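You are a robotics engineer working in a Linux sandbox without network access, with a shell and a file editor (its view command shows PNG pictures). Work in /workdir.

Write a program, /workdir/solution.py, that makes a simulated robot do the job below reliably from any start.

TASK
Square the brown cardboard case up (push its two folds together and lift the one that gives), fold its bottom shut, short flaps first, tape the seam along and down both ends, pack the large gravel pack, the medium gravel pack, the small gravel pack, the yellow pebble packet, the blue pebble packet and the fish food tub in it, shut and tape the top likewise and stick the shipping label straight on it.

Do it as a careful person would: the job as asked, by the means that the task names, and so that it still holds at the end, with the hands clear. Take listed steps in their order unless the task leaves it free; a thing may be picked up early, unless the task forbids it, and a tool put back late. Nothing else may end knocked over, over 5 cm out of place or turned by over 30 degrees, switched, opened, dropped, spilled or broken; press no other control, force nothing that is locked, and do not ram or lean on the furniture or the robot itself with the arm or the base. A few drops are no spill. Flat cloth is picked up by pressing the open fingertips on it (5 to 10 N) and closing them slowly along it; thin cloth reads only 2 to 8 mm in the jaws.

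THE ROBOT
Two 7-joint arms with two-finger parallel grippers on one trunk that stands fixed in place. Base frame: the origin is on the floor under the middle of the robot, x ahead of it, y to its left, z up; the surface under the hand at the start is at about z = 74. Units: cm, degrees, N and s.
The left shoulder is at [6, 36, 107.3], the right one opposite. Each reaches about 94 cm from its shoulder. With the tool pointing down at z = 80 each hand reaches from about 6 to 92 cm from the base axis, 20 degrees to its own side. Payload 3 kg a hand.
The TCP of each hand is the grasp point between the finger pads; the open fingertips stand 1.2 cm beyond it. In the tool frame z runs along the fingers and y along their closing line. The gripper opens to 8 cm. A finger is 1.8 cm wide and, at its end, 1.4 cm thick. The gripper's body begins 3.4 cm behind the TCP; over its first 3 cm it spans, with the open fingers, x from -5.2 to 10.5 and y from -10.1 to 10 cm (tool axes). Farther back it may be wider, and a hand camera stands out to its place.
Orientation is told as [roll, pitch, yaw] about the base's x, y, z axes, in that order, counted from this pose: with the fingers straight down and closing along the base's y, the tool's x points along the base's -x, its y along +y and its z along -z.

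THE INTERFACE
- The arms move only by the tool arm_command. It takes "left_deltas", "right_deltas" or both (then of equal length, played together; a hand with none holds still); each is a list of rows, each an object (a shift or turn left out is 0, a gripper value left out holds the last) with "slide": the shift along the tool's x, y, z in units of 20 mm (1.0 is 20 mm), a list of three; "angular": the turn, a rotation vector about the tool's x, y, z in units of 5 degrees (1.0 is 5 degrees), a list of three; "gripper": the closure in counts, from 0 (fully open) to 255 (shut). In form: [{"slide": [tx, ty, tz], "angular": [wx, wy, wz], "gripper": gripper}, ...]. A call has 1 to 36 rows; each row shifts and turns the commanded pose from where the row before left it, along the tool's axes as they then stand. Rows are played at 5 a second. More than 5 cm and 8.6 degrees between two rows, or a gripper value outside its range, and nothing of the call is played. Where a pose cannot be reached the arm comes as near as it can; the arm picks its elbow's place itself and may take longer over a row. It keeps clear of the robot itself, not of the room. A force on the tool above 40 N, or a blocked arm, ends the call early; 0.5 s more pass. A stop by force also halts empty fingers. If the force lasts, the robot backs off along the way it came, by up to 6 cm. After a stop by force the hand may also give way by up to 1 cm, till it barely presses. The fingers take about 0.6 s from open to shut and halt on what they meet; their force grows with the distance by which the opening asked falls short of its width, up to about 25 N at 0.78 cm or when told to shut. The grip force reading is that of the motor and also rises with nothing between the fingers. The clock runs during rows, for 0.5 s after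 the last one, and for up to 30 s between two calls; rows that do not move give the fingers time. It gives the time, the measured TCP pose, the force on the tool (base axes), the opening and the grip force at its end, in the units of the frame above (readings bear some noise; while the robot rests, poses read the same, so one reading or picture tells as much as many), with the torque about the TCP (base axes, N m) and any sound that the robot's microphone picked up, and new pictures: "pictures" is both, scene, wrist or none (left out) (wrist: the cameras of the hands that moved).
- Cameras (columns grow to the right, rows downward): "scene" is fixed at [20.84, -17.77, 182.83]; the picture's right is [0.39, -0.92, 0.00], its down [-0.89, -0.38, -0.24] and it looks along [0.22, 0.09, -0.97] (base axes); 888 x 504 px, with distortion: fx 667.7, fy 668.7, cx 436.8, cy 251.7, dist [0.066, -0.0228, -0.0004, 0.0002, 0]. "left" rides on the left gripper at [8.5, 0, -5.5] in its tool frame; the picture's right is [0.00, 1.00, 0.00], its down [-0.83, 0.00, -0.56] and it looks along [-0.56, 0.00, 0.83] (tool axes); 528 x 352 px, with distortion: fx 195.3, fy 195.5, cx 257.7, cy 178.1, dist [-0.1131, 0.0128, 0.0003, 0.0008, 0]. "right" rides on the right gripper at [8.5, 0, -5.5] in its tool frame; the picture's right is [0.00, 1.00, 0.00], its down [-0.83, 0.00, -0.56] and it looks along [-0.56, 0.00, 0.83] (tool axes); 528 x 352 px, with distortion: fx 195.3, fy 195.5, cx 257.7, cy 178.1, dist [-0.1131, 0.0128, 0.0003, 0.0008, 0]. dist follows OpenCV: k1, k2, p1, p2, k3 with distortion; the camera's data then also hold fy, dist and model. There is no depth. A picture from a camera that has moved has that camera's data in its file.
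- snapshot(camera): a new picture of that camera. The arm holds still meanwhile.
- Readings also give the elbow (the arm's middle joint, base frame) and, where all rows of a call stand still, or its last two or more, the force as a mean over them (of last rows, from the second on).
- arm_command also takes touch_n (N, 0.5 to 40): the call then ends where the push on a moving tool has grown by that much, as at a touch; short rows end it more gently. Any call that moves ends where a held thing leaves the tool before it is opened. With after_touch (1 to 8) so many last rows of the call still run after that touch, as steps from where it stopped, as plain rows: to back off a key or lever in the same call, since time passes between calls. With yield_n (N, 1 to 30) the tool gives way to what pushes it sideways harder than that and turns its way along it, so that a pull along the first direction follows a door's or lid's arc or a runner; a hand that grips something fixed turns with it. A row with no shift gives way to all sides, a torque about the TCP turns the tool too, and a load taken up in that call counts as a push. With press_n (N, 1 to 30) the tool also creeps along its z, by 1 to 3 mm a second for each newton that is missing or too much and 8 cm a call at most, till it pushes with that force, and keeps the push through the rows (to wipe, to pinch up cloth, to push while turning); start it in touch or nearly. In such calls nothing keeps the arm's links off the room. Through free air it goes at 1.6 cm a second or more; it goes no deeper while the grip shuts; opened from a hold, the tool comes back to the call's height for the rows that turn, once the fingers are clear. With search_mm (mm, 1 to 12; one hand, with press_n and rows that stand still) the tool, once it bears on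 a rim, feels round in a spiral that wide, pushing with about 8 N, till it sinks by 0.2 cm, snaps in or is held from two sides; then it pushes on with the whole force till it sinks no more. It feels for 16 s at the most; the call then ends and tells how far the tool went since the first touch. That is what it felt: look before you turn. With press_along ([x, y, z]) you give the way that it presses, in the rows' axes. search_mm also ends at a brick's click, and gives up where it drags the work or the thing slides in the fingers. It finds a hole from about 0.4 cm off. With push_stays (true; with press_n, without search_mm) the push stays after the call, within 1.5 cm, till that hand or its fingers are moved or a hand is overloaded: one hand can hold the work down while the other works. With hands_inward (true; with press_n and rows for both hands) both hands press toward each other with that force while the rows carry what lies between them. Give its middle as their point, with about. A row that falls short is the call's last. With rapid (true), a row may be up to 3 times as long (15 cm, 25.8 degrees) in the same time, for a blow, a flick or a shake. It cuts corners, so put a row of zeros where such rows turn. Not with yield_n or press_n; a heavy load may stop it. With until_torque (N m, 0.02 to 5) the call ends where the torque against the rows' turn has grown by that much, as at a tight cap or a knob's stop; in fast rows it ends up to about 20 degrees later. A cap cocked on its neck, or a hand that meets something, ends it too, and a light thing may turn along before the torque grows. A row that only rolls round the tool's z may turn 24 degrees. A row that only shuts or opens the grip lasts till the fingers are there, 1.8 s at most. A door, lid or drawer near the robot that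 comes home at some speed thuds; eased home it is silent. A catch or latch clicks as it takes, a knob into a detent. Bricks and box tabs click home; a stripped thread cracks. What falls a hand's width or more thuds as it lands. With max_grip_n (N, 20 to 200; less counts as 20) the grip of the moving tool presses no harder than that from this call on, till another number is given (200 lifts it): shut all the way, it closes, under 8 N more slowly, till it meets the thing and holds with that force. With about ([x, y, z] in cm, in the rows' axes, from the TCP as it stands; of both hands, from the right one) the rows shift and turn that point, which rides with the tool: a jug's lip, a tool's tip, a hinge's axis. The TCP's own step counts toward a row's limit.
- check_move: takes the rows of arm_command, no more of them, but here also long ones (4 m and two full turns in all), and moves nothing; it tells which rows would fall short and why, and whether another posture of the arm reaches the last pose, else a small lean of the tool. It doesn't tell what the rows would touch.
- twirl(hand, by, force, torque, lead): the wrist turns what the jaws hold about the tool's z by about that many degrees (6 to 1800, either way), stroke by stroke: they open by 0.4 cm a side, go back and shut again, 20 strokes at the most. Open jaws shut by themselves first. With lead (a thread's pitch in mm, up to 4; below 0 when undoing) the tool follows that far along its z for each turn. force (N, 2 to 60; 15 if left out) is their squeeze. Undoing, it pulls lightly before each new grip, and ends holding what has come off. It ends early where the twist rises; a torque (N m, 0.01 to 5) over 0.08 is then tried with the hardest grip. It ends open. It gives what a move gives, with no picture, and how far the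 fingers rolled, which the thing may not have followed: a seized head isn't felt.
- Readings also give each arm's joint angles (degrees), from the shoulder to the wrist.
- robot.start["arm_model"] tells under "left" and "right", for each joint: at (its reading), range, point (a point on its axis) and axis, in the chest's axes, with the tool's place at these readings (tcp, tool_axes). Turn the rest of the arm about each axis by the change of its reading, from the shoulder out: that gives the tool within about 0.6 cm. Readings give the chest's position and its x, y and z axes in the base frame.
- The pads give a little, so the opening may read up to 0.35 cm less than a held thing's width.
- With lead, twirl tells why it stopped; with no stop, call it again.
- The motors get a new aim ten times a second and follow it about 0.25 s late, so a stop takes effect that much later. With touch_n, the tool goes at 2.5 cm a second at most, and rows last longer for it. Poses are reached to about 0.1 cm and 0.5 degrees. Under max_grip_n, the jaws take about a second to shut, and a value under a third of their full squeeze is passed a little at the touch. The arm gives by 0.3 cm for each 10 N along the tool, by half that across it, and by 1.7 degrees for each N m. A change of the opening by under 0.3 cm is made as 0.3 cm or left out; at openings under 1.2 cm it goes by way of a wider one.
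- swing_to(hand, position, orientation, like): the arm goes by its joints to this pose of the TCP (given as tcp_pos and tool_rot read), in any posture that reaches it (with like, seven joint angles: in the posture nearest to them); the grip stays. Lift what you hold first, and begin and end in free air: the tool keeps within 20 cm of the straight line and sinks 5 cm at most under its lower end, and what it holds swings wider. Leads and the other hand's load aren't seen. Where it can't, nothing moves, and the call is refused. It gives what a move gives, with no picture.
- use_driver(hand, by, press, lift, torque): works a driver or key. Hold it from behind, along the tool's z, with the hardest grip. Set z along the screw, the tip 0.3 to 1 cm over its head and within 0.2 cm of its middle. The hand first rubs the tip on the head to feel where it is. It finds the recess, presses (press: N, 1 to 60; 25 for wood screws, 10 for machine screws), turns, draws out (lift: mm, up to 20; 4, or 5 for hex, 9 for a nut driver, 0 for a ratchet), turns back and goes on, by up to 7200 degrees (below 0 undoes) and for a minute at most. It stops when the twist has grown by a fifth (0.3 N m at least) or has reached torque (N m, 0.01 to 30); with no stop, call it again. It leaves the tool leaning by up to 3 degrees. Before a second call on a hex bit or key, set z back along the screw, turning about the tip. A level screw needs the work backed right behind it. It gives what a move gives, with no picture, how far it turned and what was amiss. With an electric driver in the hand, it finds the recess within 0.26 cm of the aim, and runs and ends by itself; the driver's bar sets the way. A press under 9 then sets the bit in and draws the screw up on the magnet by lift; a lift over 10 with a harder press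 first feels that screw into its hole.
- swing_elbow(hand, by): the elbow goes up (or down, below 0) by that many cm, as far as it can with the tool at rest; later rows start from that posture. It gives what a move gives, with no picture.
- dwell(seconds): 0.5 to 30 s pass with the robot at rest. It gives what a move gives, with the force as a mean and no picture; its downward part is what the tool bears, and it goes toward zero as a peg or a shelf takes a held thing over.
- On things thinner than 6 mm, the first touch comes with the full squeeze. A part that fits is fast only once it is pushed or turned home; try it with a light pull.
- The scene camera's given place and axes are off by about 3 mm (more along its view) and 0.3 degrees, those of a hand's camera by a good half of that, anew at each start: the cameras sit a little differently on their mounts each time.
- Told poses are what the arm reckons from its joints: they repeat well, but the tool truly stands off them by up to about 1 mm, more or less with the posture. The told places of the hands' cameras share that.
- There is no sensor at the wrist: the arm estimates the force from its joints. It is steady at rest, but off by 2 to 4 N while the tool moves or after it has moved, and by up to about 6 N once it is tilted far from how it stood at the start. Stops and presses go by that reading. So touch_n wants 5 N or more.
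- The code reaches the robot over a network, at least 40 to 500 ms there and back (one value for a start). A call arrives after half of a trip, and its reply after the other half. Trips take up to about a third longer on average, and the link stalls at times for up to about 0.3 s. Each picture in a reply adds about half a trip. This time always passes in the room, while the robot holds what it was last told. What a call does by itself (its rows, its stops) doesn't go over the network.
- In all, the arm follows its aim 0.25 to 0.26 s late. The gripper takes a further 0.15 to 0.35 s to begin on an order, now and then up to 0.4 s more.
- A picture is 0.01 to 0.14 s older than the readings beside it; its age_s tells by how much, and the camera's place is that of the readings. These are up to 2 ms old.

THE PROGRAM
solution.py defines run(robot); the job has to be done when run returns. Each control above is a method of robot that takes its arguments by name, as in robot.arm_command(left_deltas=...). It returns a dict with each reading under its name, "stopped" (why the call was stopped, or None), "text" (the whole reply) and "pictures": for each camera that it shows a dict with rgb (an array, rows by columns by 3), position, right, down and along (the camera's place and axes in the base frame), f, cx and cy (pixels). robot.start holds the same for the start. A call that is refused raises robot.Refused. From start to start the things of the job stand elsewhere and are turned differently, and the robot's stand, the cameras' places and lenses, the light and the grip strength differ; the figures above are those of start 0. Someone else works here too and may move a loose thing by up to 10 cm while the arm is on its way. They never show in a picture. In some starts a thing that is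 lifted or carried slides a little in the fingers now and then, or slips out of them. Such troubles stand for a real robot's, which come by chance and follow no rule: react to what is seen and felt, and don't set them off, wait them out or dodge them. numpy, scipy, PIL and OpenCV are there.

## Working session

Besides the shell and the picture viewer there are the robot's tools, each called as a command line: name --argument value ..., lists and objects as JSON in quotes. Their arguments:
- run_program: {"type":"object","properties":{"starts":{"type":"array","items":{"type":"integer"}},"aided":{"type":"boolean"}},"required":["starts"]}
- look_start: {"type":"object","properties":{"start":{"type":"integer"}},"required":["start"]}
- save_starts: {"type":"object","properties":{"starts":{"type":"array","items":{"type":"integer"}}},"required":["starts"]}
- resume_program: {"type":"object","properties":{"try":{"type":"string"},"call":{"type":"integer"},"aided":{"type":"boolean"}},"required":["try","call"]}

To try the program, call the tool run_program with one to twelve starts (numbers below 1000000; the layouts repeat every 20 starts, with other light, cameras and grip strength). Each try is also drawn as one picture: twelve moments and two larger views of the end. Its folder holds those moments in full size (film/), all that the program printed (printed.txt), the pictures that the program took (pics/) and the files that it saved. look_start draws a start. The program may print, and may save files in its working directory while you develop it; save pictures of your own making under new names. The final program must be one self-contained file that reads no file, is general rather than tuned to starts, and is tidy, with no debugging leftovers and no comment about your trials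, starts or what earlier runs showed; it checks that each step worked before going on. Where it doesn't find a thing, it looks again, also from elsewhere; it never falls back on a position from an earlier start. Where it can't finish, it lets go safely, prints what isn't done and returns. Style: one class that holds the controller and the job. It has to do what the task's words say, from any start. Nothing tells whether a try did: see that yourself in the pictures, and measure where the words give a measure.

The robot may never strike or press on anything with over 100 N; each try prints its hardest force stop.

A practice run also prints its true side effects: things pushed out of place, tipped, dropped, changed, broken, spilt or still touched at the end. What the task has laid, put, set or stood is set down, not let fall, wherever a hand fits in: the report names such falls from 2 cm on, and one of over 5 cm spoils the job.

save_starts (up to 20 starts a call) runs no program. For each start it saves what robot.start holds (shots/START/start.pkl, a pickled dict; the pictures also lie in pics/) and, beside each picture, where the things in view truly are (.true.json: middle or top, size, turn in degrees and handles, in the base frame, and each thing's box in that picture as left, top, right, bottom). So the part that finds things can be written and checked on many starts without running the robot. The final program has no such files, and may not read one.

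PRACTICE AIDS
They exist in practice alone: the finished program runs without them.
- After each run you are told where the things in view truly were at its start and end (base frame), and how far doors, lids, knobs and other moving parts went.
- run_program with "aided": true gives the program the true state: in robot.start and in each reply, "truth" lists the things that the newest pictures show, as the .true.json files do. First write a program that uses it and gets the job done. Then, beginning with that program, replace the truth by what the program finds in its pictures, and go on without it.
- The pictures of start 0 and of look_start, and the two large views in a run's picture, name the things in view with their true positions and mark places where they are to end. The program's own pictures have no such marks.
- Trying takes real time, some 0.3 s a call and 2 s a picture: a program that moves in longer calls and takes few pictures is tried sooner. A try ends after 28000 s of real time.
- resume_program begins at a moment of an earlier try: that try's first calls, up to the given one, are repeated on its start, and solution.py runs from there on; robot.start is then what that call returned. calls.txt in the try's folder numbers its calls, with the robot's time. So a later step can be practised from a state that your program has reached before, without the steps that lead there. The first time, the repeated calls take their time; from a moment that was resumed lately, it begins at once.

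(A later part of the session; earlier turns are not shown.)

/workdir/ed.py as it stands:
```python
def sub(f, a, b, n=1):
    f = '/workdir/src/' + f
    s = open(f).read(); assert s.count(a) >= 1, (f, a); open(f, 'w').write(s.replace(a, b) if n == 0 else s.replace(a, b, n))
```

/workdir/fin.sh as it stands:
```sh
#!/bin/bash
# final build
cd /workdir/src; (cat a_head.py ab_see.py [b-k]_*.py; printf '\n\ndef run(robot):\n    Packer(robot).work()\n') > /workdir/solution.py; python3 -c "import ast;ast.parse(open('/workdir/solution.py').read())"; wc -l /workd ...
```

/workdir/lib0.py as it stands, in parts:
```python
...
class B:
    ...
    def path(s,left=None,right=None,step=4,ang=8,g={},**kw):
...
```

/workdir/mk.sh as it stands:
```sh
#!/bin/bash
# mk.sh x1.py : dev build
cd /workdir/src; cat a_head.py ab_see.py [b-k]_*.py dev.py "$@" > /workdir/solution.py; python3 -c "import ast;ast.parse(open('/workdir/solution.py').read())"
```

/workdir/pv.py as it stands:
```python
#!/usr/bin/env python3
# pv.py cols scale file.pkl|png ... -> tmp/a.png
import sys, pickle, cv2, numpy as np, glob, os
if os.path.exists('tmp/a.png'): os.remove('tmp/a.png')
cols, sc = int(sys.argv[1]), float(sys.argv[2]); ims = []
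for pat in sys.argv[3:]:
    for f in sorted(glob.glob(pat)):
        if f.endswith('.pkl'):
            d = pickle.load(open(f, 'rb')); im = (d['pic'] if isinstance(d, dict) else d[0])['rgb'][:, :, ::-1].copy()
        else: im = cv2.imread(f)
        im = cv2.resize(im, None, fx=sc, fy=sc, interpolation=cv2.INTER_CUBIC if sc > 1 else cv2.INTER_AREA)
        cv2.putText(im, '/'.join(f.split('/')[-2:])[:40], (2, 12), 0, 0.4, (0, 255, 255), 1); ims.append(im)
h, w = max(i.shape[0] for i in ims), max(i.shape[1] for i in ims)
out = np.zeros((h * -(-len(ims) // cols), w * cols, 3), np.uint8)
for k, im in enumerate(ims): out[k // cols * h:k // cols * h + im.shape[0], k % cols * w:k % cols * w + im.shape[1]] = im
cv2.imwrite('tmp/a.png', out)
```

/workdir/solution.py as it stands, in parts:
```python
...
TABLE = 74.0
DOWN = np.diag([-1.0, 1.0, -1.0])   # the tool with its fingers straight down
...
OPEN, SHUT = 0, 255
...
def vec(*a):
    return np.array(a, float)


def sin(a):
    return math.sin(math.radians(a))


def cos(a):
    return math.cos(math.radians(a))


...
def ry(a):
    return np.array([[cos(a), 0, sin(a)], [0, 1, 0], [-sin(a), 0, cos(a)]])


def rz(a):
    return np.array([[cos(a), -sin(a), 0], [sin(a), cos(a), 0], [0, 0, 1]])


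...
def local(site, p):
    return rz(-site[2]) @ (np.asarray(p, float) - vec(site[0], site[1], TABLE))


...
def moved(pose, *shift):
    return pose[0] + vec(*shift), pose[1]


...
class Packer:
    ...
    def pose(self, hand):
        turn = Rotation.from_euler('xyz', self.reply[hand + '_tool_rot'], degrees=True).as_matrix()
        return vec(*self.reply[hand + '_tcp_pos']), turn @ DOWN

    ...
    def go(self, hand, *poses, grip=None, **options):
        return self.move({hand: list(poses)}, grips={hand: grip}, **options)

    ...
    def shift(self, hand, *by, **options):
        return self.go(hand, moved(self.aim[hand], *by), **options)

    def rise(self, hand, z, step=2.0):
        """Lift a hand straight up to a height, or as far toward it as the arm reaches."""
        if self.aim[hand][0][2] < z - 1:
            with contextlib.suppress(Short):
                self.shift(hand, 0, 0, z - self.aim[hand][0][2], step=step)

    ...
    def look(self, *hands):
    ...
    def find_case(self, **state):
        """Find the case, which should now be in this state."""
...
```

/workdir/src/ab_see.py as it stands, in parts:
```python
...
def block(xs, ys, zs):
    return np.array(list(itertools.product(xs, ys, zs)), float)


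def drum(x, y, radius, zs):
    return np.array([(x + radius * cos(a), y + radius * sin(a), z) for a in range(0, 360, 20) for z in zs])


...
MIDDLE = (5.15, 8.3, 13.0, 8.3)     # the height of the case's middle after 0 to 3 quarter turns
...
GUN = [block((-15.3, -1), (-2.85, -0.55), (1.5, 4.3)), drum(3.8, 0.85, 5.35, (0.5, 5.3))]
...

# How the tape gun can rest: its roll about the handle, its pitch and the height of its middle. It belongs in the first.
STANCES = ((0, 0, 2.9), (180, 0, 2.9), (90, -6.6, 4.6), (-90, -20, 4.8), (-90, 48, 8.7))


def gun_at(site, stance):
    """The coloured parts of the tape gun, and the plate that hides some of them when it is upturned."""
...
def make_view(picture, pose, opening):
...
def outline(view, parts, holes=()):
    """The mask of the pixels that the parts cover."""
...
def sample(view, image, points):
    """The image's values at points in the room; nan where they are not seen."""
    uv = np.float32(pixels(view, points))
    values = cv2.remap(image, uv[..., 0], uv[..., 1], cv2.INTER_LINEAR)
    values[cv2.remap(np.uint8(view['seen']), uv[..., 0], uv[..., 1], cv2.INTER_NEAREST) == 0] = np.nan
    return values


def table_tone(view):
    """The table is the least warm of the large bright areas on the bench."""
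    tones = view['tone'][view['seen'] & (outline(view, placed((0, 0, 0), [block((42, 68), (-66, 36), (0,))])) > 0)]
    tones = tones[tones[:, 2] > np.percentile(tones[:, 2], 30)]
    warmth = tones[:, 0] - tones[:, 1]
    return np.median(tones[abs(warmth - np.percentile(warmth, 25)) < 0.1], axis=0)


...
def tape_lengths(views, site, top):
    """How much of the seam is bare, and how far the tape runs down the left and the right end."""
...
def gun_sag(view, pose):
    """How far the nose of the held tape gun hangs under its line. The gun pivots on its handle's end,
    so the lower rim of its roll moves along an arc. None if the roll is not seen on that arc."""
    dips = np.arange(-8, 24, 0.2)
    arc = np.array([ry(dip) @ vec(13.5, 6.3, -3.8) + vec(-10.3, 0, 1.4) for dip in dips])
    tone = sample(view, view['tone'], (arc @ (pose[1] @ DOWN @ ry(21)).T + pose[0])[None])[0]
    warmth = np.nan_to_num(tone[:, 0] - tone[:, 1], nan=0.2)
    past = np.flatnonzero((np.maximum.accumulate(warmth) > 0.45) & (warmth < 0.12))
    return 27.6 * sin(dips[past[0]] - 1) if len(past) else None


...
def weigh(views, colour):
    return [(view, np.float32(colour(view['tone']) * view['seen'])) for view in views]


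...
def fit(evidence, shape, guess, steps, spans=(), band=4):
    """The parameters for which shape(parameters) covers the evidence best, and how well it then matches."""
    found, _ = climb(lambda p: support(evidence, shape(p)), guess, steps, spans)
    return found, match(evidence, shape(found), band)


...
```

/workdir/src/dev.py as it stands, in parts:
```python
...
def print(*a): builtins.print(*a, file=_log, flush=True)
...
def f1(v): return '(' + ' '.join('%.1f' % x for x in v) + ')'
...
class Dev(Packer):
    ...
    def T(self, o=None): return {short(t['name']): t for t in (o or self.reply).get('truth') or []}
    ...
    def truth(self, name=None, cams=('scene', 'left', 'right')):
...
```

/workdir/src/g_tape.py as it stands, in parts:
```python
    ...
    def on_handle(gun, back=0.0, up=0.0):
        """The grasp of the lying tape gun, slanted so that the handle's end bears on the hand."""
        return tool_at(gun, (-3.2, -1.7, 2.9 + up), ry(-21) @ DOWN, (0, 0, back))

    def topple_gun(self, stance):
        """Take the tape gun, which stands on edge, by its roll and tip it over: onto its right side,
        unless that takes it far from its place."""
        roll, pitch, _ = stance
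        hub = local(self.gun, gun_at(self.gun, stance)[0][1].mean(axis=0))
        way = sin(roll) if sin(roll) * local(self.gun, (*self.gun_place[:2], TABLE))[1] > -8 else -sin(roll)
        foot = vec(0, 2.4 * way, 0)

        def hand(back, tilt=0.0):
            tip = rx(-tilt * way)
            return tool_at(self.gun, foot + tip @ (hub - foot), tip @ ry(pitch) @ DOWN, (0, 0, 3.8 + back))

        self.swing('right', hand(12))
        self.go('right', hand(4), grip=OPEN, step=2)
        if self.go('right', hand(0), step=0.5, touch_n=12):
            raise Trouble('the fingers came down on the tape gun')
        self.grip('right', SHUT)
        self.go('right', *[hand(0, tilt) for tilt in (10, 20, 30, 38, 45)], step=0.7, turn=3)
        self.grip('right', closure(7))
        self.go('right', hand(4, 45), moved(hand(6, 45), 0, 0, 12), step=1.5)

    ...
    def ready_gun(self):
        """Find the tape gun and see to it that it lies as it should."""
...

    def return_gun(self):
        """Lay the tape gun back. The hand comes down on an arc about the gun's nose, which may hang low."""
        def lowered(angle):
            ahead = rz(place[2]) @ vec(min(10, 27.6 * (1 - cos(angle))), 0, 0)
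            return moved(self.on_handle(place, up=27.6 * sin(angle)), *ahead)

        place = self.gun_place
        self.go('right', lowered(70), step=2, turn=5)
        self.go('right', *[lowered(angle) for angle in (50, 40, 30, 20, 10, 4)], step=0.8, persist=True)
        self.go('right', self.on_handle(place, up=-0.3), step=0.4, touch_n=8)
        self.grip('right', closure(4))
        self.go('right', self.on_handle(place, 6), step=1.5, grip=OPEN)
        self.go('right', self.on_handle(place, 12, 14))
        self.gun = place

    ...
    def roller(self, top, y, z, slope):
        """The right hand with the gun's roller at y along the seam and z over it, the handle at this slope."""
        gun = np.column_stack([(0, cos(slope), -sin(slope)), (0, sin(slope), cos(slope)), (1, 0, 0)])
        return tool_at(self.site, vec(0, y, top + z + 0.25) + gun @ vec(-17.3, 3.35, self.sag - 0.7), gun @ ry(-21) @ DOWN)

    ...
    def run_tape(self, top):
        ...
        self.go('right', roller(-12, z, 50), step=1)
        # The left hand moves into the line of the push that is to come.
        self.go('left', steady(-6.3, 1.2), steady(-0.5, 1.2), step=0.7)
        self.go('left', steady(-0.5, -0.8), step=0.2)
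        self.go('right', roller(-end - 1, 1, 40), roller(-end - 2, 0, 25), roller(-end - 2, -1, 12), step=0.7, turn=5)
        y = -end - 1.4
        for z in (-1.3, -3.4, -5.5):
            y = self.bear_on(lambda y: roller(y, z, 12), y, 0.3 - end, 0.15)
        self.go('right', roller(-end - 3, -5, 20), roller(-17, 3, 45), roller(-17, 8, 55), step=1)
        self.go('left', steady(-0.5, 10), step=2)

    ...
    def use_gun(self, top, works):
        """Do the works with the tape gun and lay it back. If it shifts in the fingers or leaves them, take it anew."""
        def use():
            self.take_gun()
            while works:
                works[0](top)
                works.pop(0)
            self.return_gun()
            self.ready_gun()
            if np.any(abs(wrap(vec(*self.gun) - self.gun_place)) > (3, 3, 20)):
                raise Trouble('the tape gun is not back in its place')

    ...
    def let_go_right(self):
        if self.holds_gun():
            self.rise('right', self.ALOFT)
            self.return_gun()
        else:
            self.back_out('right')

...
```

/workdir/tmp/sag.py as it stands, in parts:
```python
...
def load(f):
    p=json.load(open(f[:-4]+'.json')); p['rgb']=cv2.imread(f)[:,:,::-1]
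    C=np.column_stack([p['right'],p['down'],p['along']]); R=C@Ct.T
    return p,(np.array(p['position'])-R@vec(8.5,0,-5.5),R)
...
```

```bash
cd /workdir; cat > tmp/e1.py <<'E'
from ed import sub
sub('ab_see.py', '''    so the lower rim of its roll moves along an arc. None if the roll is not seen on that arc."""
    dips = np.arange(-8, 24, 0.2)
    arc = np.array([ry(dip) @ vec(13.5, 6.3, -3.8) + vec(-10.3, 0, 1.4) for dip in dips])
    tone = sample(view, view['tone'], (arc @ (pose[1] @ DOWN @ ry(21)).T + pose[0])[None])[0]
    warmth = np.nan_to_num(tone[:, 0] - tone[:, 1], nan=0.2)
    past = np.flatnonzero((np.maximum.accumulate(warmth) > 0.45) & (warmth < 0.12))
    return 27.6 * sin(dips[past[0]] - 1) if len(past) else None''',
'''    so the lower rim of its roll moves along arcs, of which a highlight may hide one. None if the roll is not seen there."""
    dips = np.arange(-8, 24, 0.2)
    arcs = np.array([[ry(dip) @ vec(13.5, y, -3.8) + vec(-10.3, 0, 1.4) for dip in dips] for y in (5.5, 5.9, 6.3)])
    tone = sample(view, view['tone'], arcs @ (pose[1] @ DOWN @ ry(21)).T + pose[0])
    warmth = np.nan_to_num(np.fmax.reduce(tone[..., 0] - tone[..., 1]), nan=0.2)
    past = np.flatnonzero((np.maximum.accumulate(warmth) > 0.4) & (warmth < 0.12))
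    return 27.6 * sin(dips[past[0]] - 2.1) if len(past) else None''')
sub('g_tape.py', '''    def return_gun(self):
        """Lay the tape gun back. The hand comes down on an arc about the gun's nose, which may hang low."""
''', '''    def return_gun(self, height):
        """Lay the tape gun back. The hand comes down from this height on an arc about the gun's nose, which may hang low."""
''')
sub('g_tape.py', '''        self.go('right', lowered(70), step=2, turn=5)
        self.go('right', *[lowered(angle) for angle in (50, 40, 30, 20, 10, 4)], step=0.8, persist=True)
''', '''        angles = [angle for angle in (70, 50, 40, 30, 20, 10, 4) if 27.6 * sin(angle) <= height]
        self.go('right', lowered(angles[0]), step=2, turn=5)
        self.go('right', *map(lowered, angles[1:]), step=0.8, persist=True)
''')
sub('g_tape.py', "roller(-end - 3, -5, 20), roller(-17, 3, 45), roller(-17, 8, 55), step=1)", "roller(-end - 3, -5, 20), roller(-22, 10 - top, 20), step=1)")
sub('g_tape.py', '''            self.return_gun()
            self.ready_gun()
            if np''', '''            self.return_gun(18)
            self.ready_gun()
            if np''')
sub('g_tape.py', '''            self.rise('right', self.ALOFT)
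            self.return_gun()''', '''            self.rise('right', self.ALOFT)
            self.return_gun(28)''')
E
python3 -c "exec(open('tmp/e1.py').read())"; ./fin.sh; python3 tmp/sag2.py | head -3; python3 - <<'E'
import sys; sys.path.insert(0,'/workdir')
from solution import *
class B(Packer):
    def __init__(s): s.sag=0
b=B(); np.set_printoptions(precision=1,suppress=True,linewidth=200)
for top,site,place in ((13.45,(46,-21,0),(44.2,-59.2,9)),(10.3,(52.8,-24,0),(54,-62,10))):
    b.site=site; p0,R0=b.roller(top,-22,10-top,20)
    a=40; p1,R1=moved(b.on_handle(place,up=27.6*sin(a)),*(rz(place[2])@vec(27.6*(1-cos(a)),0,0)))
    G=np.vstack(gun_at((0,0,0),(90,0,2.9))[0][2:]+[]) # placeholder
    pts=np.vstack(GUN+[drum(14.1,-5.05,1.2,(0.5,5.3)),np.array([(14.2,-5.2,0),(4.4,-5.4,0),(6.8,2,0)])])
    hp,hR=b.on_handle((0,0,0)); loc=(pts+vec(0,0,TABLE)-hp)@hR
    body=block((-3.5,3.5),(-10,10),(-3.4,-10))
    w=Rotation.from_matrix(R0.T@R1).as_rotvec()
    for t in np.linspace(0,1,7):
        R=R0@Rotation.from_rotvec(w*t).as_matrix(); p=p0+(p1-p0)*t
        W=loc@R.T+p; Bd=body@R.T+p
        print(p,'gun low',W[W[:,2].argmin()],'body low',Bd[Bd[:,2].argmin()])
E
./pv.py 3 0.8 runs/125_start201/pics/2[0-4]*_right.png runs/125_start201/film/1[01]*; ls runs/125_start201/pics | grep png | tr '\n' ' '; cat runs/125_start201/printed.txt
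```

```text
1487 /workdir/solution.py
[ 3.08  1.73  0.11 -0.14  0.48  0.39  0.58]
3 -0.17443961155865226 0.25216761367171414 -0.800027231229168 0.5673224726156538 0 138
4 0.47754996844731634 0.27032474156018294 -0.4629550964864947 1.1763420327764837 0 138
[ 45.3 -58.1  93.3] gun low [ 42.9 -43.2  83.1] body low [ 49.7 -59.6  83.2]
[ 45.7 -58.5  93.5] gun low [ 48.  -44.7  81.3] body low [ 52.  -62.   85.1]
[ 46.1 -58.9  93.8] gun low [ 53.1 -47.5  80.8] body low [ 53.5 -64.4  87.5]
[ 46.5 -59.2  94. ] gun low [ 57.8 -50.9  81.8] body low [ 54.1 -66.5  90.4]
[ 46.9 -59.6  94.2] gun low [ 61.9 -54.3  84.2] body low [ 54.  -68.2  93.5]
[ 47.3 -60.   94.4] gun low [ 63.8 -57.7  87.6] body low [ 46.3 -71.   95.3]
[ 47.7 -60.4  94.6] gun low [ 65.4 -61.1  91.7] body low [ 44.8 -70.9  96.6]
[ 52.1 -61.1  93.3] gun low [ 49.7 -46.2  83.1] body low [ 56.5 -62.6  83.2]
[ 53.  -61.4  93.5] gun low [ 55.3 -47.7  81.3] body low [ 59.3 -64.9  85.1]
[ 53.9 -61.8  93.8] gun low [ 60.9 -50.3  80.9] body low [ 61.3 -67.2  87.5]
[ 54.8 -62.1  94. ] gun low [ 66.1 -53.6  81.9] body low [ 62.5 -69.3  90.4]
[ 55.7 -62.4  94.2] gun low [ 70.7 -56.9  84.3] body low [ 62.9 -70.9  93.5]
[ 56.6 -62.8  94.4] gun low [ 73.  -60.2  87.6] body low [ 55.7 -73.8  95.3]
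[ 57.5 -63.1  94.6] gun low [ 75.2 -63.5  91.7] body low [ 54.8 -73.7  96.6]
000_left.png 000_right.png 000_scene.png 008_left.png 009_right.png 015_left.png 016_right.png 019_left.png 020_right.png 073_left.png 074_right.png 096_left.png 097_right.png 131_left.png 132_right.png 141_right.png 146_right.png 153_right.png 167_right.png 205_right.png 209_right.png 214_right.png 226_right.png 230_right.png 234_right.png 246_right.png 258_right.png 270_right.png 282_right.png Trying again, as stopped in row 14 (right hand): the held thing left the tool.
Trying again, as stopped in row 3 (right hand): the force on the tool passed its limit at 40 N (the readings are from after the stop).
Trying again, as the fingers came down on the tape gun.
Trying again, as the fingers came down on the tape gun.
Trying again, as the fingers came down on the tape gun.
Trying again, as the fingers came down on the tape gun.
Stopped, as the fingers came down on the tape gun. Not done: shutting and taping the bottom, packing the goods, shutting and taping the top, sticking on the label.
```

View /workdir/tmp/a.png

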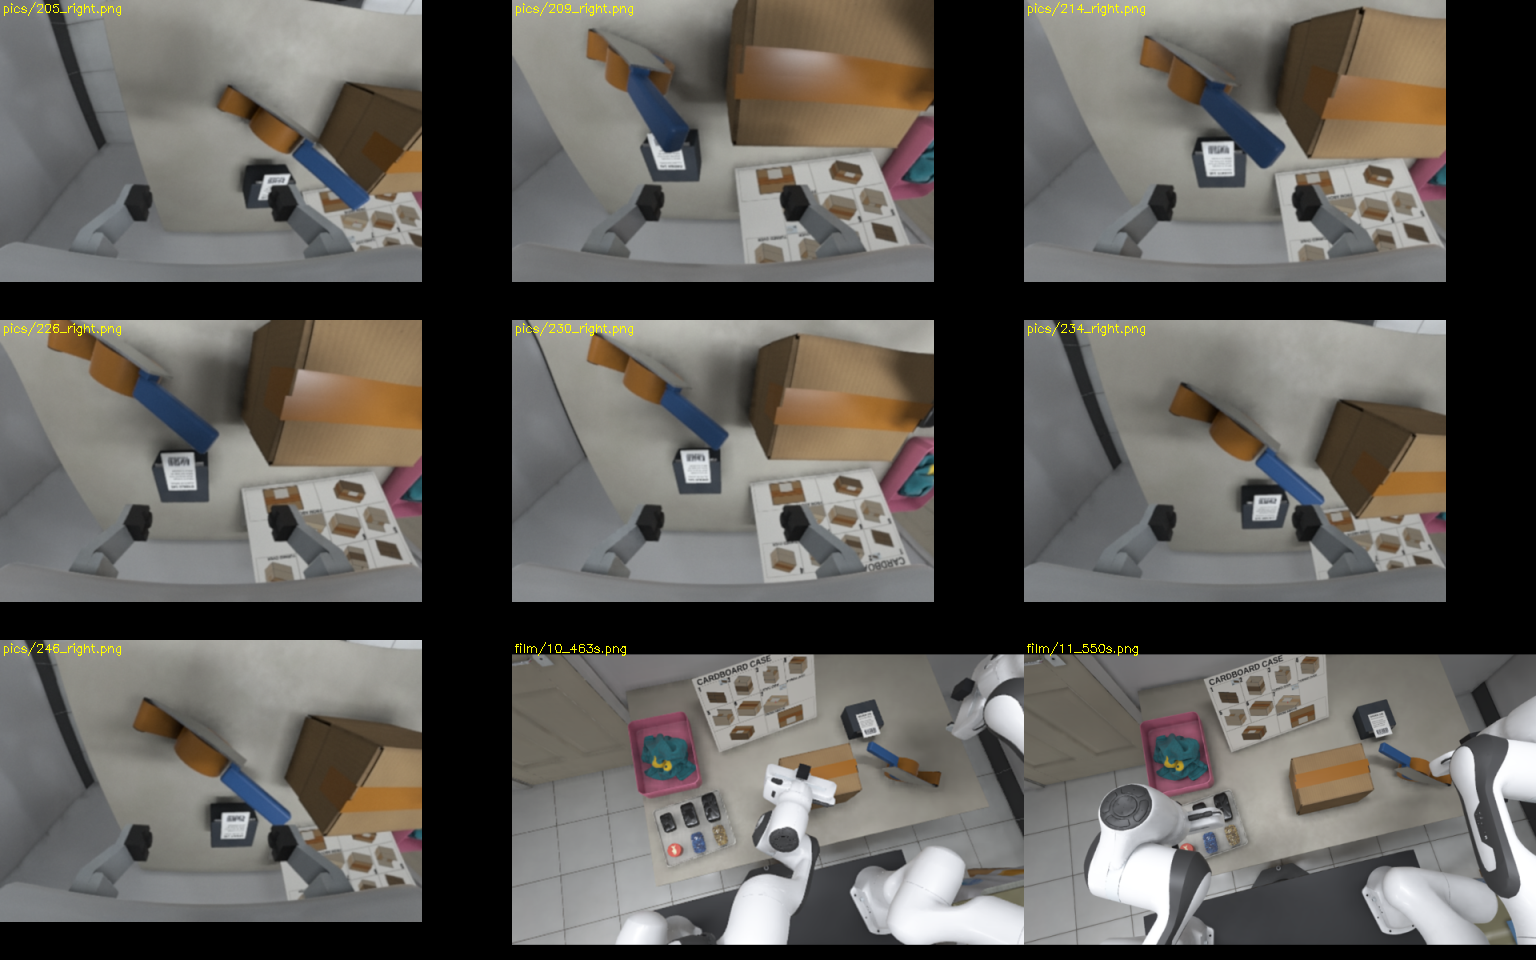

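```bash
cd /workdir; cat > tmp/gs.py <<'E'
import sys; sys.path.insert(0,'/workdir/tmp')
from sag import *
np.set_printoptions(precision=1,suppress=True,linewidth=200)
run='runs/125_start201/pics/'
p,pose=load(run+'009_right.png'); tab=table_tone(make_view(p,pose,8))
ST=[(90,-6.6,4.6)]+[(-90,q,5.35+3.8*sin(q)+0.85*cos(q)) for q in (-20,0,15,30,48)]
ims=[]
for n in (209,214,226,234,246,282):
    p,pose=load(run+'%d_right.png'%n); v=make_view(p,pose,8); v['tone']-=tab
    ev=weigh([v],vivid); res=[]
    for st in ST:
        s,q=fit(ev,functools.partial(gun_at,stance=st),(46,-53,-121),(1.5,1.5,8),(3,3,2)); res.append((q,s,st))
    print(n,*['%d/%d:%s %.2f'%(st[0],st[1],s,q) for q,s,st in res])
    q,s,st=max(res,key=lambda r:r[0])
    im=np.uint8(np.clip(np.exp(v['tone'][...,2:]+np.dstack([v['tone'][...,1],0*v['tone'][...,0],v['tone'][...,0]]))*170,0,255)).copy()
    cs,_=cv2.findContours(outline(v,*gun_at(s,st)),cv2.RETR_LIST,cv2.CHAIN_APPROX_NONE); cv2.drawContours(im,cs,-1,(0,255,0),1); ims.append(im[0:330,120:560])
cv2.imwrite('tmp/a.png',np.vstack([np.hstack(ims[:3]),np.hstack(ims[3:])]))
E
python3 tmp/gs.py; grep -h 'drop\|tape gun(' runs/11[0-4]*/log.txt | grep -v '(0, 0, 2.9)' | head -30 | cut -c1-140
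```

```text
209 90/-6:[  54.2  -52.  -142.3] 0.19 -90/-20:[  48.2  -56.9 -137.6] 0.12 -90/0:[  48.6  -52.  -156. ] 0.22 -90/15:[  47.8  -51.7 -147.9] 0.25 -90/30:[  53.3  -48.8 -133.2] 0.17 -90/48:[  48.5  -49.8 -113.5] 0.29
214 90/-6:[  52.   -49.5 -129.2] 0.27 -90/-20:[  52.1  -48.8 -139.7] 0.16 -90/0:[  52.9  -47.6 -134. ] 0.17 -90/15:[  52.5  -47.4 -129.1] 0.18 -90/30:[  50.8  -48.1 -122.8] 0.19 -90/48:[  48.1  -49.7 -114.4] 0.44
226 90/-6:[  45.2  -58.  -130.4] 0.19 -90/-20:[  43.7  -59.7 -128.9] 0.22 -90/0:[  43.1  -59.4 -124.2] 0.26 -90/15:[  47.2  -52.4 -128.2] 0.36 -90/30:[  45.4  -53.9 -120.3] 0.37 -90/48:[  44.7  -54.1 -112.9] 0.20
234 90/-6:[  48.6  -54.4 -128.4] 0.27 -90/-20:[  45.4  -55.8 -136.9] 0.23 -90/0:[  46.4  -53.8 -130. ] 0.32 -90/15:[  46.4  -53.4 -125.4] 0.44 -90/30:[  45.6  -53.8 -121.4] 0.49 -90/48:[  44.7  -54.3 -114.1] 0.37
246 90/-6:[  48.8  -54.4 -128.2] 0.28 -90/-20:[  45.9  -55.2 -137.6] 0.21 -90/0:[  47.   -53.3 -130.2] 0.31 -90/15:[  46.4  -53.3 -126.4] 0.47 -90/30:[  45.5  -53.9 -120.9] 0.48 -90/48:[  44.6  -54.4 -112.8] 0.35
282 90/-6:[  48.4  -54.4 -127.4] 0.27 -90/-20:[  45.9  -55.1 -136.9] 0.21 -90/0:[  46.6  -53.6 -128.6] 0.32 -90/15:[  46.4  -53.4 -124.5] 0.47 -90/30:[  45.3  -53.9 -119.9] 0.51 -90/48:[  44.4  -54.4 -112.1] 0.34
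c188 tape gun(62.9 -55.7 129.8) (180, 0, 2.9) err(nan nan nan) q0.61 
c225 tape gun(58.8 -71.9 -16.9) (90, -6.6, 4.6) err(0.1 -0.1 0.1) q0.57 
c240 tape gun(59.9 -67.7 -1.4) (90, -6.6, 4.6) err(0.1 -0.1 -0.4) q0.64 
c255 tape gun(59.9 -63.3 13.3) (90, -6.6, 4.6) err(0.2 -0.1 -0.7) q0.66 
c266 tape gun(59.4 -60.7 22.5) (90, -6.6, 4.6) err(0.1 -0.0 -0.5) q0.70 
c241 tape gun(58.8 -71.9 -16.9) (90, -6.6, 4.6) err(0.1 -0.1 0.1) q0.57 
c246 tape gun(60.6 -66.8 1.0) (90, -6.6, 4.6) err(0.1 -0.2 -1.0) q0.65 
```

View /workdir/tmp/a.png

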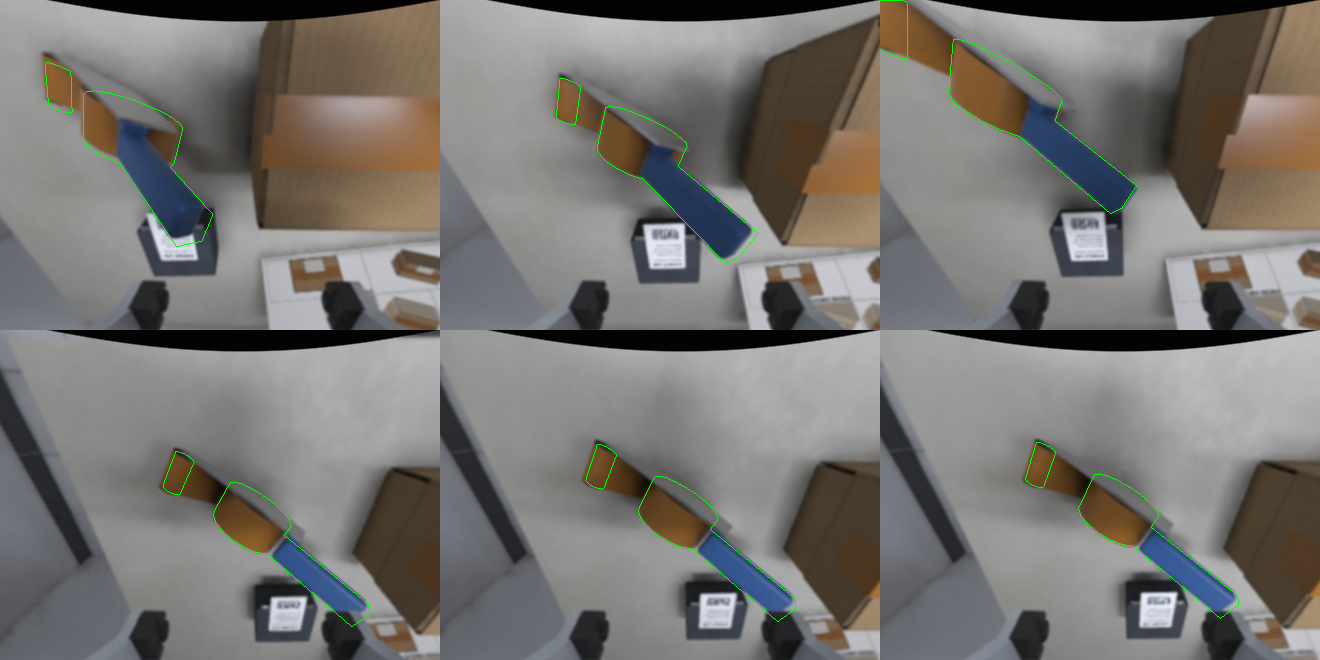

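```bash
cd /workdir; sed -n 162,215p runs/125_start201/calls.txt | awk '{printf "%s:%s:%s  ", $1,$2,substr($4,1,4)}'; echo; ls runs/125_start201/film
```

```text
162:366.2:arm_  163:368.3:arm_  164:372.1:arm_  165:373.9:arm_  166:376.0:arm_  167:377.8:arm_  168:380.6:swin  169:382.2:arm_  170:382.5:snap  171:384.5:arm_  172:387.1:swin  173:389.5:arm_  174:389.8:snap  175:392.5:arm_  176:394.6:swin  177:396.2:arm_  178:396.5:snap  179:399.1:arm_  180:402.6:swin  181:404.9:arm_  182:406.7:arm_  183:408.0:arm_  184:409.4:arm_  185:411.6:arm_  186:413.4:arm_  187:416.2:swin  188:417.8:arm_  189:418.2:snap  190:420.9:arm_  191:422.0:swin  192:423.6:arm_  193:423.9:snap  194:433.6:arm_  195:435.3:swin  196:437.0:arm_  197:437.2:snap  198:439.7:arm_  199:442.3:swin  200:444.4:arm_  201:446.4:arm_  202:447.9:arm_  203:449.3:arm_  204:451.5:arm_  205:453.2:arm_  206:455.9:swin  207:457.5:arm_  208:457.8:snap  209:460.3:arm_  210:462.9:swin  211:464.9:arm_  212:466.7:arm_  213:468.1:arm_  214:469.6:arm_  215:471.8:arm_  
00_0s.png
01_26s.png
02_51s.png
03_76s.png
04_117s.png
05_151s.png
06_192s.png
07_242s.png
08_301s.png
09_374s.png
10_463s.png
11_550s.png
```

```bash
cd /workdir; cat > tmp/e1.py <<'E'
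from ed import sub
sub('g_tape.py', "roller(-22, 10 - top, 20), step=1)", "roller(-21, 14.5 - top, 5), step=1)")
sub('ab_see.py', '''# How the tape gun can rest: its roll about the handle, its pitch and the height of its middle. It belongs in the first.
STANCES = ((0, 0, 2.9), (180, 0, 2.9), (90, -6.6, 4.6), (-90, -20, 4.8), (-90, 48, 8.7))
''', '''# How the tape gun can rest: its roll about the handle, its pitch and the height of its middle. It belongs in the first.
# Upside down, it balances on its roll of tape at any pitch.
STANCES = [(0, 0, 2.9), (180, 0, 2.9), (90, -6.6, 4.6)]
STANCES += [(-90, pitch, 5.35 + 3.8 * sin(pitch) + 0.85 * cos(pitch)) for pitch in (-20, -3, 14, 31, 48)]
''')
sub('g_tape.py', '''        hub = local(self.gun, gun_at(self.gun, stance)[0][1].mean(axis=0))
''', '''        hub = local(self.gun, gun_at(self.gun, stance)[0][1].mean(axis=0)) + vec(0, 0.2 * sin(roll), 0)
''')
sub('g_tape.py', '''        self.go('right', hand(4), grip=OPEN, step=2)
        if self.go('right', hand(0), step=0.5, touch_n=12):
''', '''        self.gun, _ = fit(weigh(self.look('right'), vivid), functools.partial(gun_at, stance=stance), self.gun, (1, 1, 4))
        self.go('right', hand(12), hand(5), grip=OPEN, step=2)
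        if self.go('right', hand(0), step=0.25, touch_n=12):
''')
E
python3 -c "exec(open('tmp/e1.py').read())"; ./fin.sh; python3 - <<'E'
import sys; sys.path.insert(0,'/workdir')
from solution import *
class B(Packer):
    def __init__(s): s.sag=0
b=B(); np.set_printoptions(precision=1,suppress=True,linewidth=200)
for top,site,place in ((13.45,(46,-21,0),(44.2,-59.2,9)),(10.3,(52.8,-24,0),(54,-62,10))):
    b.site=site; p0,R0=b.roller(top,-21,14.5-top,5)
    a=40; p1,R1=moved(b.on_handle(place,up=27.6*sin(a)),*(rz(place[2])@vec(27.6*(1-cos(a)),0,0)))
    pts=np.vstack(GUN+[drum(14.1,-5.05,1.2,(0.5,5.3)),np.array([(14.2,-5.2,0),(4.4,-5.4,0),(6.8,2,0)])])
    hp,hR=b.on_handle((0,0,0)); loc=(pts+vec(0,0,TABLE)-hp)@hR
    w=Rotation.from_matrix(R0.T@R1).as_rotvec()
    for t in np.linspace(0,1,7):
        R=R0@Rotation.from_rotvec(w*t).as_matrix(); p=p0+(p1-p0)*t
        W=loc@R.T+p
        print(p,'gun low',W[W[:,2].argmin()])
E
cat > src/x26.py <<'E'
def main(b):
    sys.path.insert(0, '/workdir/tmp')
    import json
    Ct = np.column_stack([[0, 1, 0], [-0.83, 0, -0.56], [-0.56, 0, 0.83]]); u, _, vt = np.linalg.svd(Ct); Ct = u @ vt
    for hand, f in (('left', '008'), ('right', '009')):
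        f = '/workdir/runs/125_start201/pics/%s_%s' % (f, hand)
        p = json.load(open(f + '.json')); p['rgb'] = cv2.imread(f + '.png')[:, :, ::-1]
        R = np.column_stack([p['right'], p['down'], p['along']]) @ Ct.T
        b.table[hand] = table_tone(make_view(p, (np.array(p['position']) - R @ vec(8.5, 0, -5.5), R), 8))
    b.show = ('gun',); b.verbose = True
    b.state = lambda T: ' '.join('%s%s y%.0f t%s' % (k, f1(T[k]['centre']), T[k]['yaw'], T[k].get('tilt')) for k in ('gun',) if k in T)
    top = MIDDLE[2] + 5.15
    p, rot = b.pose('right')
    b.site = (0, 0, 0); r0 = b.roller(top, -12.3, -5.5, 12)[1]
    yaw = Rotation.from_matrix(rot @ r0.T).as_euler('xyz', degrees=True)[2]
    b.site = (0, 0, yaw); b.site = (*(p - b.roller(top, -12.3, -5.5, 12)[0])[:2], yaw)
    b.gun = b.gun_place = (46, -62, 10); b.case = {'turns': 2, 'bottom': (90, 90), 'top': (0, 0)}
    roller = functools.partial(b.roller, top)
    try:
        b.go('right', roller(-15.3, -5, 20), roller(-21, 14.5 - top, 5), step=1)
        b.shift('left', 0, 0, 10, step=2)
        b.return_gun(18); b.ready_gun()
    except Trouble as e:
        print(e); b.truth('t1'); b.rise('left', TABLE + top + 10); b.let_go_right()
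        b.use_gun(top, [])
    b.verbose = False
    print(tape_lengths(b.find_case(), b.site, top)); b.truth('t2')
E
./mk.sh x26.py
```

```text
1490 /workdir/solution.py
[ 45.3 -58.9  93.6] gun low [ 42.9 -41.9  87.6]
[ 45.7 -59.2  93.8] gun low [ 47.8 -43.4  84.9]
[ 46.1 -59.4  93.9] gun low [ 53.  -45.7  83.5]
[ 46.5 -59.7  94.1] gun low [ 57.8 -49.3  83.6]
[ 46.9 -59.9  94.3] gun low [ 61.8 -53.5  85.2]
[ 47.3 -60.1  94.5] gun low [ 63.8 -57.1  88. ]
[ 47.7 -60.4  94.6] gun low [ 65.4 -61.1  91.7]
[ 52.1 -61.9  93.6] gun low [ 49.7 -44.9  87.6]
[ 53.  -62.1  93.8] gun low [ 55.1 -46.3  84.9]
[ 53.9 -62.3  93.9] gun low [ 60.7 -48.5  83.5]
[ 54.8 -62.5  94.1] gun low [ 66.  -52.   83.6]
[ 55.7 -62.7  94.3] gun low [ 70.5 -56.1  85.3]
[ 56.6 -62.9  94.5] gun low [ 73.1 -59.6  88. ]
[ 57.5 -63.1  94.6] gun low [ 75.2 -63.5  91.7]
```

resume_program --try "128_start201" --call 163 --aided true

```text
start 201: the program ran to its end; ended at 416 s after 24 calls; force stops 0; side effects: none; picture: runs/134_start201/film.png
truly, at the start (base frame, cm): brown cardboard case middle [44.5, -13.7, 74.1], turned -95.0 degrees; large gravel pack middle [47.1, 15.1, 76.3], turned 4.0 degrees; brown cardboard case inside top [40.1, -13.3, 82.3], turned -95.0 degrees; medium gravel pack middle [46.2, 23.3, 76.0], turned 7.0 degrees; small gravel pack middle [45.3, 31.6, 75.8], turned 10.0 degrees; yellow pebble packet middle [36.4, 13.9, 75.7], turned 8.0 degrees; blue pebble packet middle [35.6, 22.2, 75.7], turned 3.0 degrees; fish food tub middle [34.7, 30.5, 76.3], turned 6.0 degrees; shipping label middle [63.6, -49.3, 81.5], turned -88.0 degrees; teal t-shirt middle [71.2, 27.9, 77.4], its own corners (two of the hem, then the upper outer ends) [[72.3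, 24.7, 75.2], [73.0, 27.3, 74.5], [79.8, 33.7, 74.5], [61.2, 25.2, 74.6]], the middle of its top edge [69.5, 32.3, 74.6], 21% lying open; pink washing tub middle [71.0, 27.8, 77.5], turned 0.0 degrees; order tray middle [41.7, 22.8, 74.6], turned 6.0 degrees; brown cardboard case back top flap middle [52.2, -30.4, 75.0], turned to 0.0 degrees (shut 90.0, open 0.0); brown cardboard case back wall middle [43.2, -29.6, 75.0], turned to 178.0 degrees (shut 90.0, open 0.0); brown cardboard case front top flap middle [53.6, -14.5, 74.1], turned to 0.0 degrees (shut 90.0, open 0.0); brown cardboard case left top flap middle [53.6, -10.4, 74.8], turned to 0.0 degrees (shut 90.0, open 0.0)
truly, at the end (base frame, cm): brown cardboard case middle [38.0, -24.4, 87.0], turned -91.0 degrees; large gravel pack middle [47.1, 15.1, 76.3], turned 4.0 degrees; brown cardboard case inside top [46.1, -24.6, 91.5], turned -91.0 degrees; medium gravel pack middle [46.2, 23.3, 76.0], turned 7.0 degrees; small gravel pack middle [45.3, 31.6, 75.8], turned 10.0 degrees; yellow pebble packet middle [36.4, 13.9, 75.7], turned 8.0 degrees; blue pebble packet middle [35.6, 22.2, 75.7], turned 3.0 degrees; fish food tub middle [34.7, 30.5, 76.3], turned 6.0 degrees; shipping label middle [63.6, -49.3, 81.5], turned -88.0 degrees; brown cardboard case left bottom flap middle [46.2, -16.8, 91.6], turned to 90.8 degrees (shut 90.0, open 0.0); brown cardboard case right bottom flap middle [46.1, -33.0, 91.7], turned to 90.5 degrees (shut 90.0, open 0.0); brown cardboard case left wall middle [46.4, -12.8, 87.0], turned to 87.6 degrees (shut 90.0, open 0.0); brown cardboard case right wall middle [45.8, -37.1, 87.0], turned to 87.6 degrees (shut 90.0, open 0.0); brown cardboard case front bottom flap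 middle [42.0, -24.5, 92.0], turned to 90.3 degrees (shut 90.0, open 0.0); brown cardboard case back bottom flap middle [50.2, -25.3, 92.0], turned to 90.0 degrees (shut 90.0, open 0.0); brown cardboard case left top flap middle [46.4, -12.8, 78.3], turned to -0.0 degrees (shut 90.0, open 0.0)
truly, parts that move: brown cardboard case back top flap turns from 90 (shut) to 0 (open) degrees: 0 at the start, 0 to 0 on the way, 0 at the end; brown cardboard case back wall turns from 90 (shut) to 0 (open) degrees: 178 at the start, 92.4 to 178 on the way, 92.4 at the end; brown cardboard case front top flap turns from 90 (shut) to 0 (open) degrees: 0 at the start, 0 to 0 on the way, 0 at the end; brown cardboard case left top flap turns from 90 (shut) to 0 (open) degrees: 0 at the start, 0 to 0 on the way, -0 at the end; brown cardboard case left bottom flap turns from 90 (shut) to 0 (open) degrees: 90.8 at the start, 90.8 to 90.8 on the way, 90.8 at the end; brown cardboard case left wall turns from 90 (shut) to 0 (open) degrees: 87.6 at the start, 87.6 to 87.6 on the way, 87.6 at the end; brown cardboard case front bottom flap turns from 90 (shut) to 0 (open) degrees: 90.3 at the start, 90.3 to 90.3 on the way, 90.3 at the end; brown cardboard case back bottom flap turns from 90 (shut) to 0 (open) degrees: 90 at the start, 90 to 90 on the way, 90 at the end
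```

```bash
cd /workdir; cat runs/134_start201/log.txt | cut -c1-170 | head -70
```

```text
main:1671 R(44.5 -63.4 93.4) F(-2 -4 -8) w2.19 gun(44.6 -60.4 94.9) y85 t90 
main:1672 L(45.6 -16.6 102.8) F(-1 0 -6) gun(44.7 -60.4 94.9) y85 t90 
return_gu:1012 R(49.5 -62.9 94.5) F(-1 -2 -4) w2.19 gun(52.1 -60.7 94.6) y10 t3  heard: snap
return_gu:1013 R(43.3 -63.7 78.6) F(2 -2 -5) w2.19 gun(45.9 -61.5 78.7) y10 t3 
return_gu:1014 R(43.3 -63.7 77.0) F(2 0 -3) w2.19 gun(45.9 -61.5 77.1) y10 t3 touch
return_gu:1015 R(43.2 -63.7 77.0) F(2 -1 2) w4.00 gun(45.9 -61.4 77.0) y10 t2 
return_gu:1016 R(41.0 -64.7 82.5) F(2 0 -1) gun(46.0 -61.4 76.9) y10 t0 
return_gu:1017 R(38.9 -65.1 102.1) F(0 -1 1)  
rise:515 R(38.9 -65.1 116.0) F(-1 0 -1)  
hover:584 R(41.0 -61.9 102.0) F(-1 -1 0)  
c12 tape gun(46.3 -61.1 9.6) (0, 0, 2.9) err(nan nan nan) q0.59 
c21 case(46.2 -24.7 -1.7 1.6)  err(0.1 0.3 -0.3) q0.77 
(np.float64(0.0), [np.float64(5.25), np.float64(6.0)])
  truth t2 t=413 
confirm 
```

```bash
cd /workdir; python3 - <<'E'
s=open('src/x26.py').read()
s=s.replace("""        b.go('right', roller(-15.3, -5, 20), roller(-21, 14.5 - top, 5), step=1)
""","""        b.go('right', roller(-15.3, -5, 20), step=1)
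        for t in (0.4, 0.55, 0.7, 0.8, 0.9, 1, 1.1): b.go('right', roller(-15.3 - 7.7 * t, -5 + 7 * t, 20 - 15 * t), step=1); print(t)
""")
open('src/x26.py','w').write(s)
E
./mk.sh x26.py
```

```text
(no output)
```

resume_program --try "134_start201" --call 163 --aided true

```text
start 201: the program ran to its end; ended at 422 s after 31 calls; force stops 0; side effects: none; picture: runs/135_start201/film.png
truly, at the start (base frame, cm): brown cardboard case middle [44.5, -13.7, 74.1], turned -95.0 degrees; large gravel pack middle [47.1, 15.1, 76.3], turned 4.0 degrees; brown cardboard case inside top [40.1, -13.3, 82.3], turned -95.0 degrees; medium gravel pack middle [46.2, 23.3, 76.0], turned 7.0 degrees; small gravel pack middle [45.3, 31.6, 75.8], turned 10.0 degrees; yellow pebble packet middle [36.4, 13.9, 75.7], turned 8.0 degrees; blue pebble packet middle [35.6, 22.2, 75.7], turned 3.0 degrees; fish food tub middle [34.7, 30.5, 76.3], turned 6.0 degrees; shipping label middle [63.6, -49.3, 81.5], turned -88.0 degrees; teal t-shirt middle [71.2, 27.9, 77.4], its own corners (two of the hem, then the upper outer ends) [[72.3, 24.7, 75.2], [73.0, 27.3, 74.5], [79.8, 33.7, 74.5], [61.2, 25.2, 74.6]], the middle of its top edge [69.5, 32.3, 74.6], 21% lying open; pink washing tub middle [71.0, 27.8, 77.5], turned 0.0 degrees; order tray middle [41.7, 22.8, 74.6], turned 6.0 degrees; brown cardboard case back top flap middle [52.2, -30.4, 75.0], turned to 0.0 degrees (shut 90.0, open 0.0); brown cardboard case back wall middle [43.2, -29.6, 75.0], turned to 178.0 degrees (shut 90.0, open 0.0); brown cardboard case front top flap middle [53.6, -14.5, 74.1], turned to 0.0 degrees (shut 90.0, open 0.0); brown cardboard case left top flap middle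 [53.6, -10.4, 74.8], turned to 0.0 degrees (shut 90.0, open 0.0)
truly, at the end (base frame, cm): brown cardboard case middle [38.0, -24.4, 87.0], turned -91.0 degrees; large gravel pack middle [47.1, 15.1, 76.3], turned 4.0 degrees; brown cardboard case inside top [46.1, -24.6, 91.5], turned -91.0 degrees; medium gravel pack middle [46.2, 23.3, 76.0], turned 7.0 degrees; small gravel pack middle [45.3, 31.6, 75.8], turned 10.0 degrees; yellow pebble packet middle [36.4, 13.9, 75.7], turned 8.0 degrees; blue pebble packet middle [35.6, 22.2, 75.7], turned 3.0 degrees; fish food tub middle [34.7, 30.5, 76.3], turned 6.0 degrees; shipping label middle [63.6, -49.3, 81.5], turned -88.0 degrees; brown cardboard case left bottom flap middle [46.2, -16.8, 91.6], turned to 90.8 degrees (shut 90.0, open 0.0); brown cardboard case right bottom flap middle [46.1, -33.0, 91.7], turned to 90.5 degrees (shut 90.0, open 0.0); brown cardboard case left wall middle [46.4, -12.8, 87.0], turned to 87.6 degrees (shut 90.0, open 0.0); brown cardboard case right wall middle [45.8, -37.1, 87.0], turned to 87.6 degrees (shut 90.0, open 0.0); brown cardboard case front bottom flap middle [42.0, -24.5, 92.0], turned to 90.3 degrees (shut 90.0, open 0.0); brown cardboard case back bottom flap middle [50.2, -25.3, 92.0], turned to 90.1 degrees (shut 90.0, open 0.0); brown cardboard case left top flap middle [46.4, -12.8, 78.3], turned to -0.0 degrees (shut 90.0, open 0.0)
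truly, parts that move: brown cardboard case back top flap turns from 90 (shut) to 0 (open) degrees: 0 at the start, 0 to 0 on the way, 0 at the end; brown cardboard case back wall turns from 90 (shut) to 0 (open) degrees: 178 at the start, 92.4 to 178 on the way, 92.4 at the end; brown cardboard case front top flap turns from 90 (shut) to 0 (open) degrees: 0 at the start, 0 to 0 on the way, 0 at the end; brown cardboard case left top flap turns from 90 (shut) to 0 (open) degrees: 0 at the start, 0 to 0 on the way, -0 at the end; brown cardboard case left bottom flap turns from 90 (shut) to 0 (open) degrees: 90.8 at the start, 90.8 to 90.8 on the way, 90.8 at the end; brown cardboard case left wall turns from 90 (shut) to 0 (open) degrees: 87.6 at the start, 87.6 to 87.6 on the way, 87.6 at the end; brown cardboard case front bottom flap turns from 90 (shut) to 0 (open) degrees: 90.3 at the start, 90.3 to 90.3 on the way, 90.3 at the end; brown cardboard case back bottom flap turns from 90 (shut) to 0 (open) degrees: 90 at the start, 90 to 90.1 on the way, 90.1 at the end
```

```bash
cd /workdir; cat runs/135_start201/log.txt | cut -c1-170 | head -70
```

```text
main:1671 R(44.7 -55.9 96.4) F(-2 -2 -8) w2.19 gun(44.9 -52.6 97.1) y85 t89 
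main:1672 R(44.6 -59.9 97.5) F(-2 -4 -8) w2.19 gun(44.7 -56.6 98.5) y85 t89 
0.4
main:1672 R(44.5 -61.3 97.9) F(-1 -2 -6) w2.19 gun(44.7 -58.1 99.0) y85 t89 
0.55
main:1672 R(44.5 -62.8 98.3) F(0 -2 -7) w2.19 gun(44.6 -59.6 99.6) y85 t89  heard: snap
0.7
main:1672 R(44.5 -63.6 98.5) F(-2 0 -7) w2.19 gun(44.6 -60.5 99.9) y85 t90 
0.8
main:1672 R(44.4 -64.7 98.8) F(0 -1 -5) w2.19 gun(44.6 -61.6 100.3) y85 t90 
0.9
main:1672 R(44.5 -65.5 99.0) F(-1 -2 -7) w2.19 gun(44.6 -62.4 100.5) y85 t90 
1
main:1672 R(44.4 -66.3 99.3) F(-2 -2 -8) w2.19 gun(44.5 -63.4 100.9) y85 t90 
1.1
main:1673 L(45.6 -16.6 102.7) F(1 -1 -4) gun(44.6 -63.4 100.9) y85 t90 
return_gu:1012 R(49.5 -62.8 94.5) F(2 -1 -4) w2.19 gun(52.1 -60.6 94.6) y10 t3 
return_gu:1013 R(43.2 -63.8 78.6) F(0 -2 -4) w2.19 gun(45.8 -61.6 78.7) y10 t3 
return_gu:1014 R(43.2 -63.8 77.0) F(0 -2 -2) w2.19 gun(45.8 -61.6 77.1) y10 t3 touch
return_gu:1015 R(43.2 -63.8 77.1) F(0 -2 3) w4.00 gun(45.9 -61.5 77.0) y10 t2 
return_gu:1016 R(41.0 -64.6 82.5) F(1 -2 -1) gun(45.9 -61.5 76.9) y10 t0 
return_gu:1017 R(38.8 -65.0 102.1) F(0 -2 0)  
rise:515 R(38.8 -65.1 116.0) F(1 -1 -1)  
hover:584 R(41.0 -61.9 102.0) F(1 -2 1)  
c19 tape gun(46.2 -61.1 9.8) (0, 0, 2.9) err(nan nan nan) q0.58 
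c28 case(46.2 -24.7 -1.7 2.1)  err(0.1 0.3 -0.2) q0.77 
(np.float64(0.0), [np.float64(5.5), np.float64(6.0)])
  truth t2 t=420 
confirm 
```

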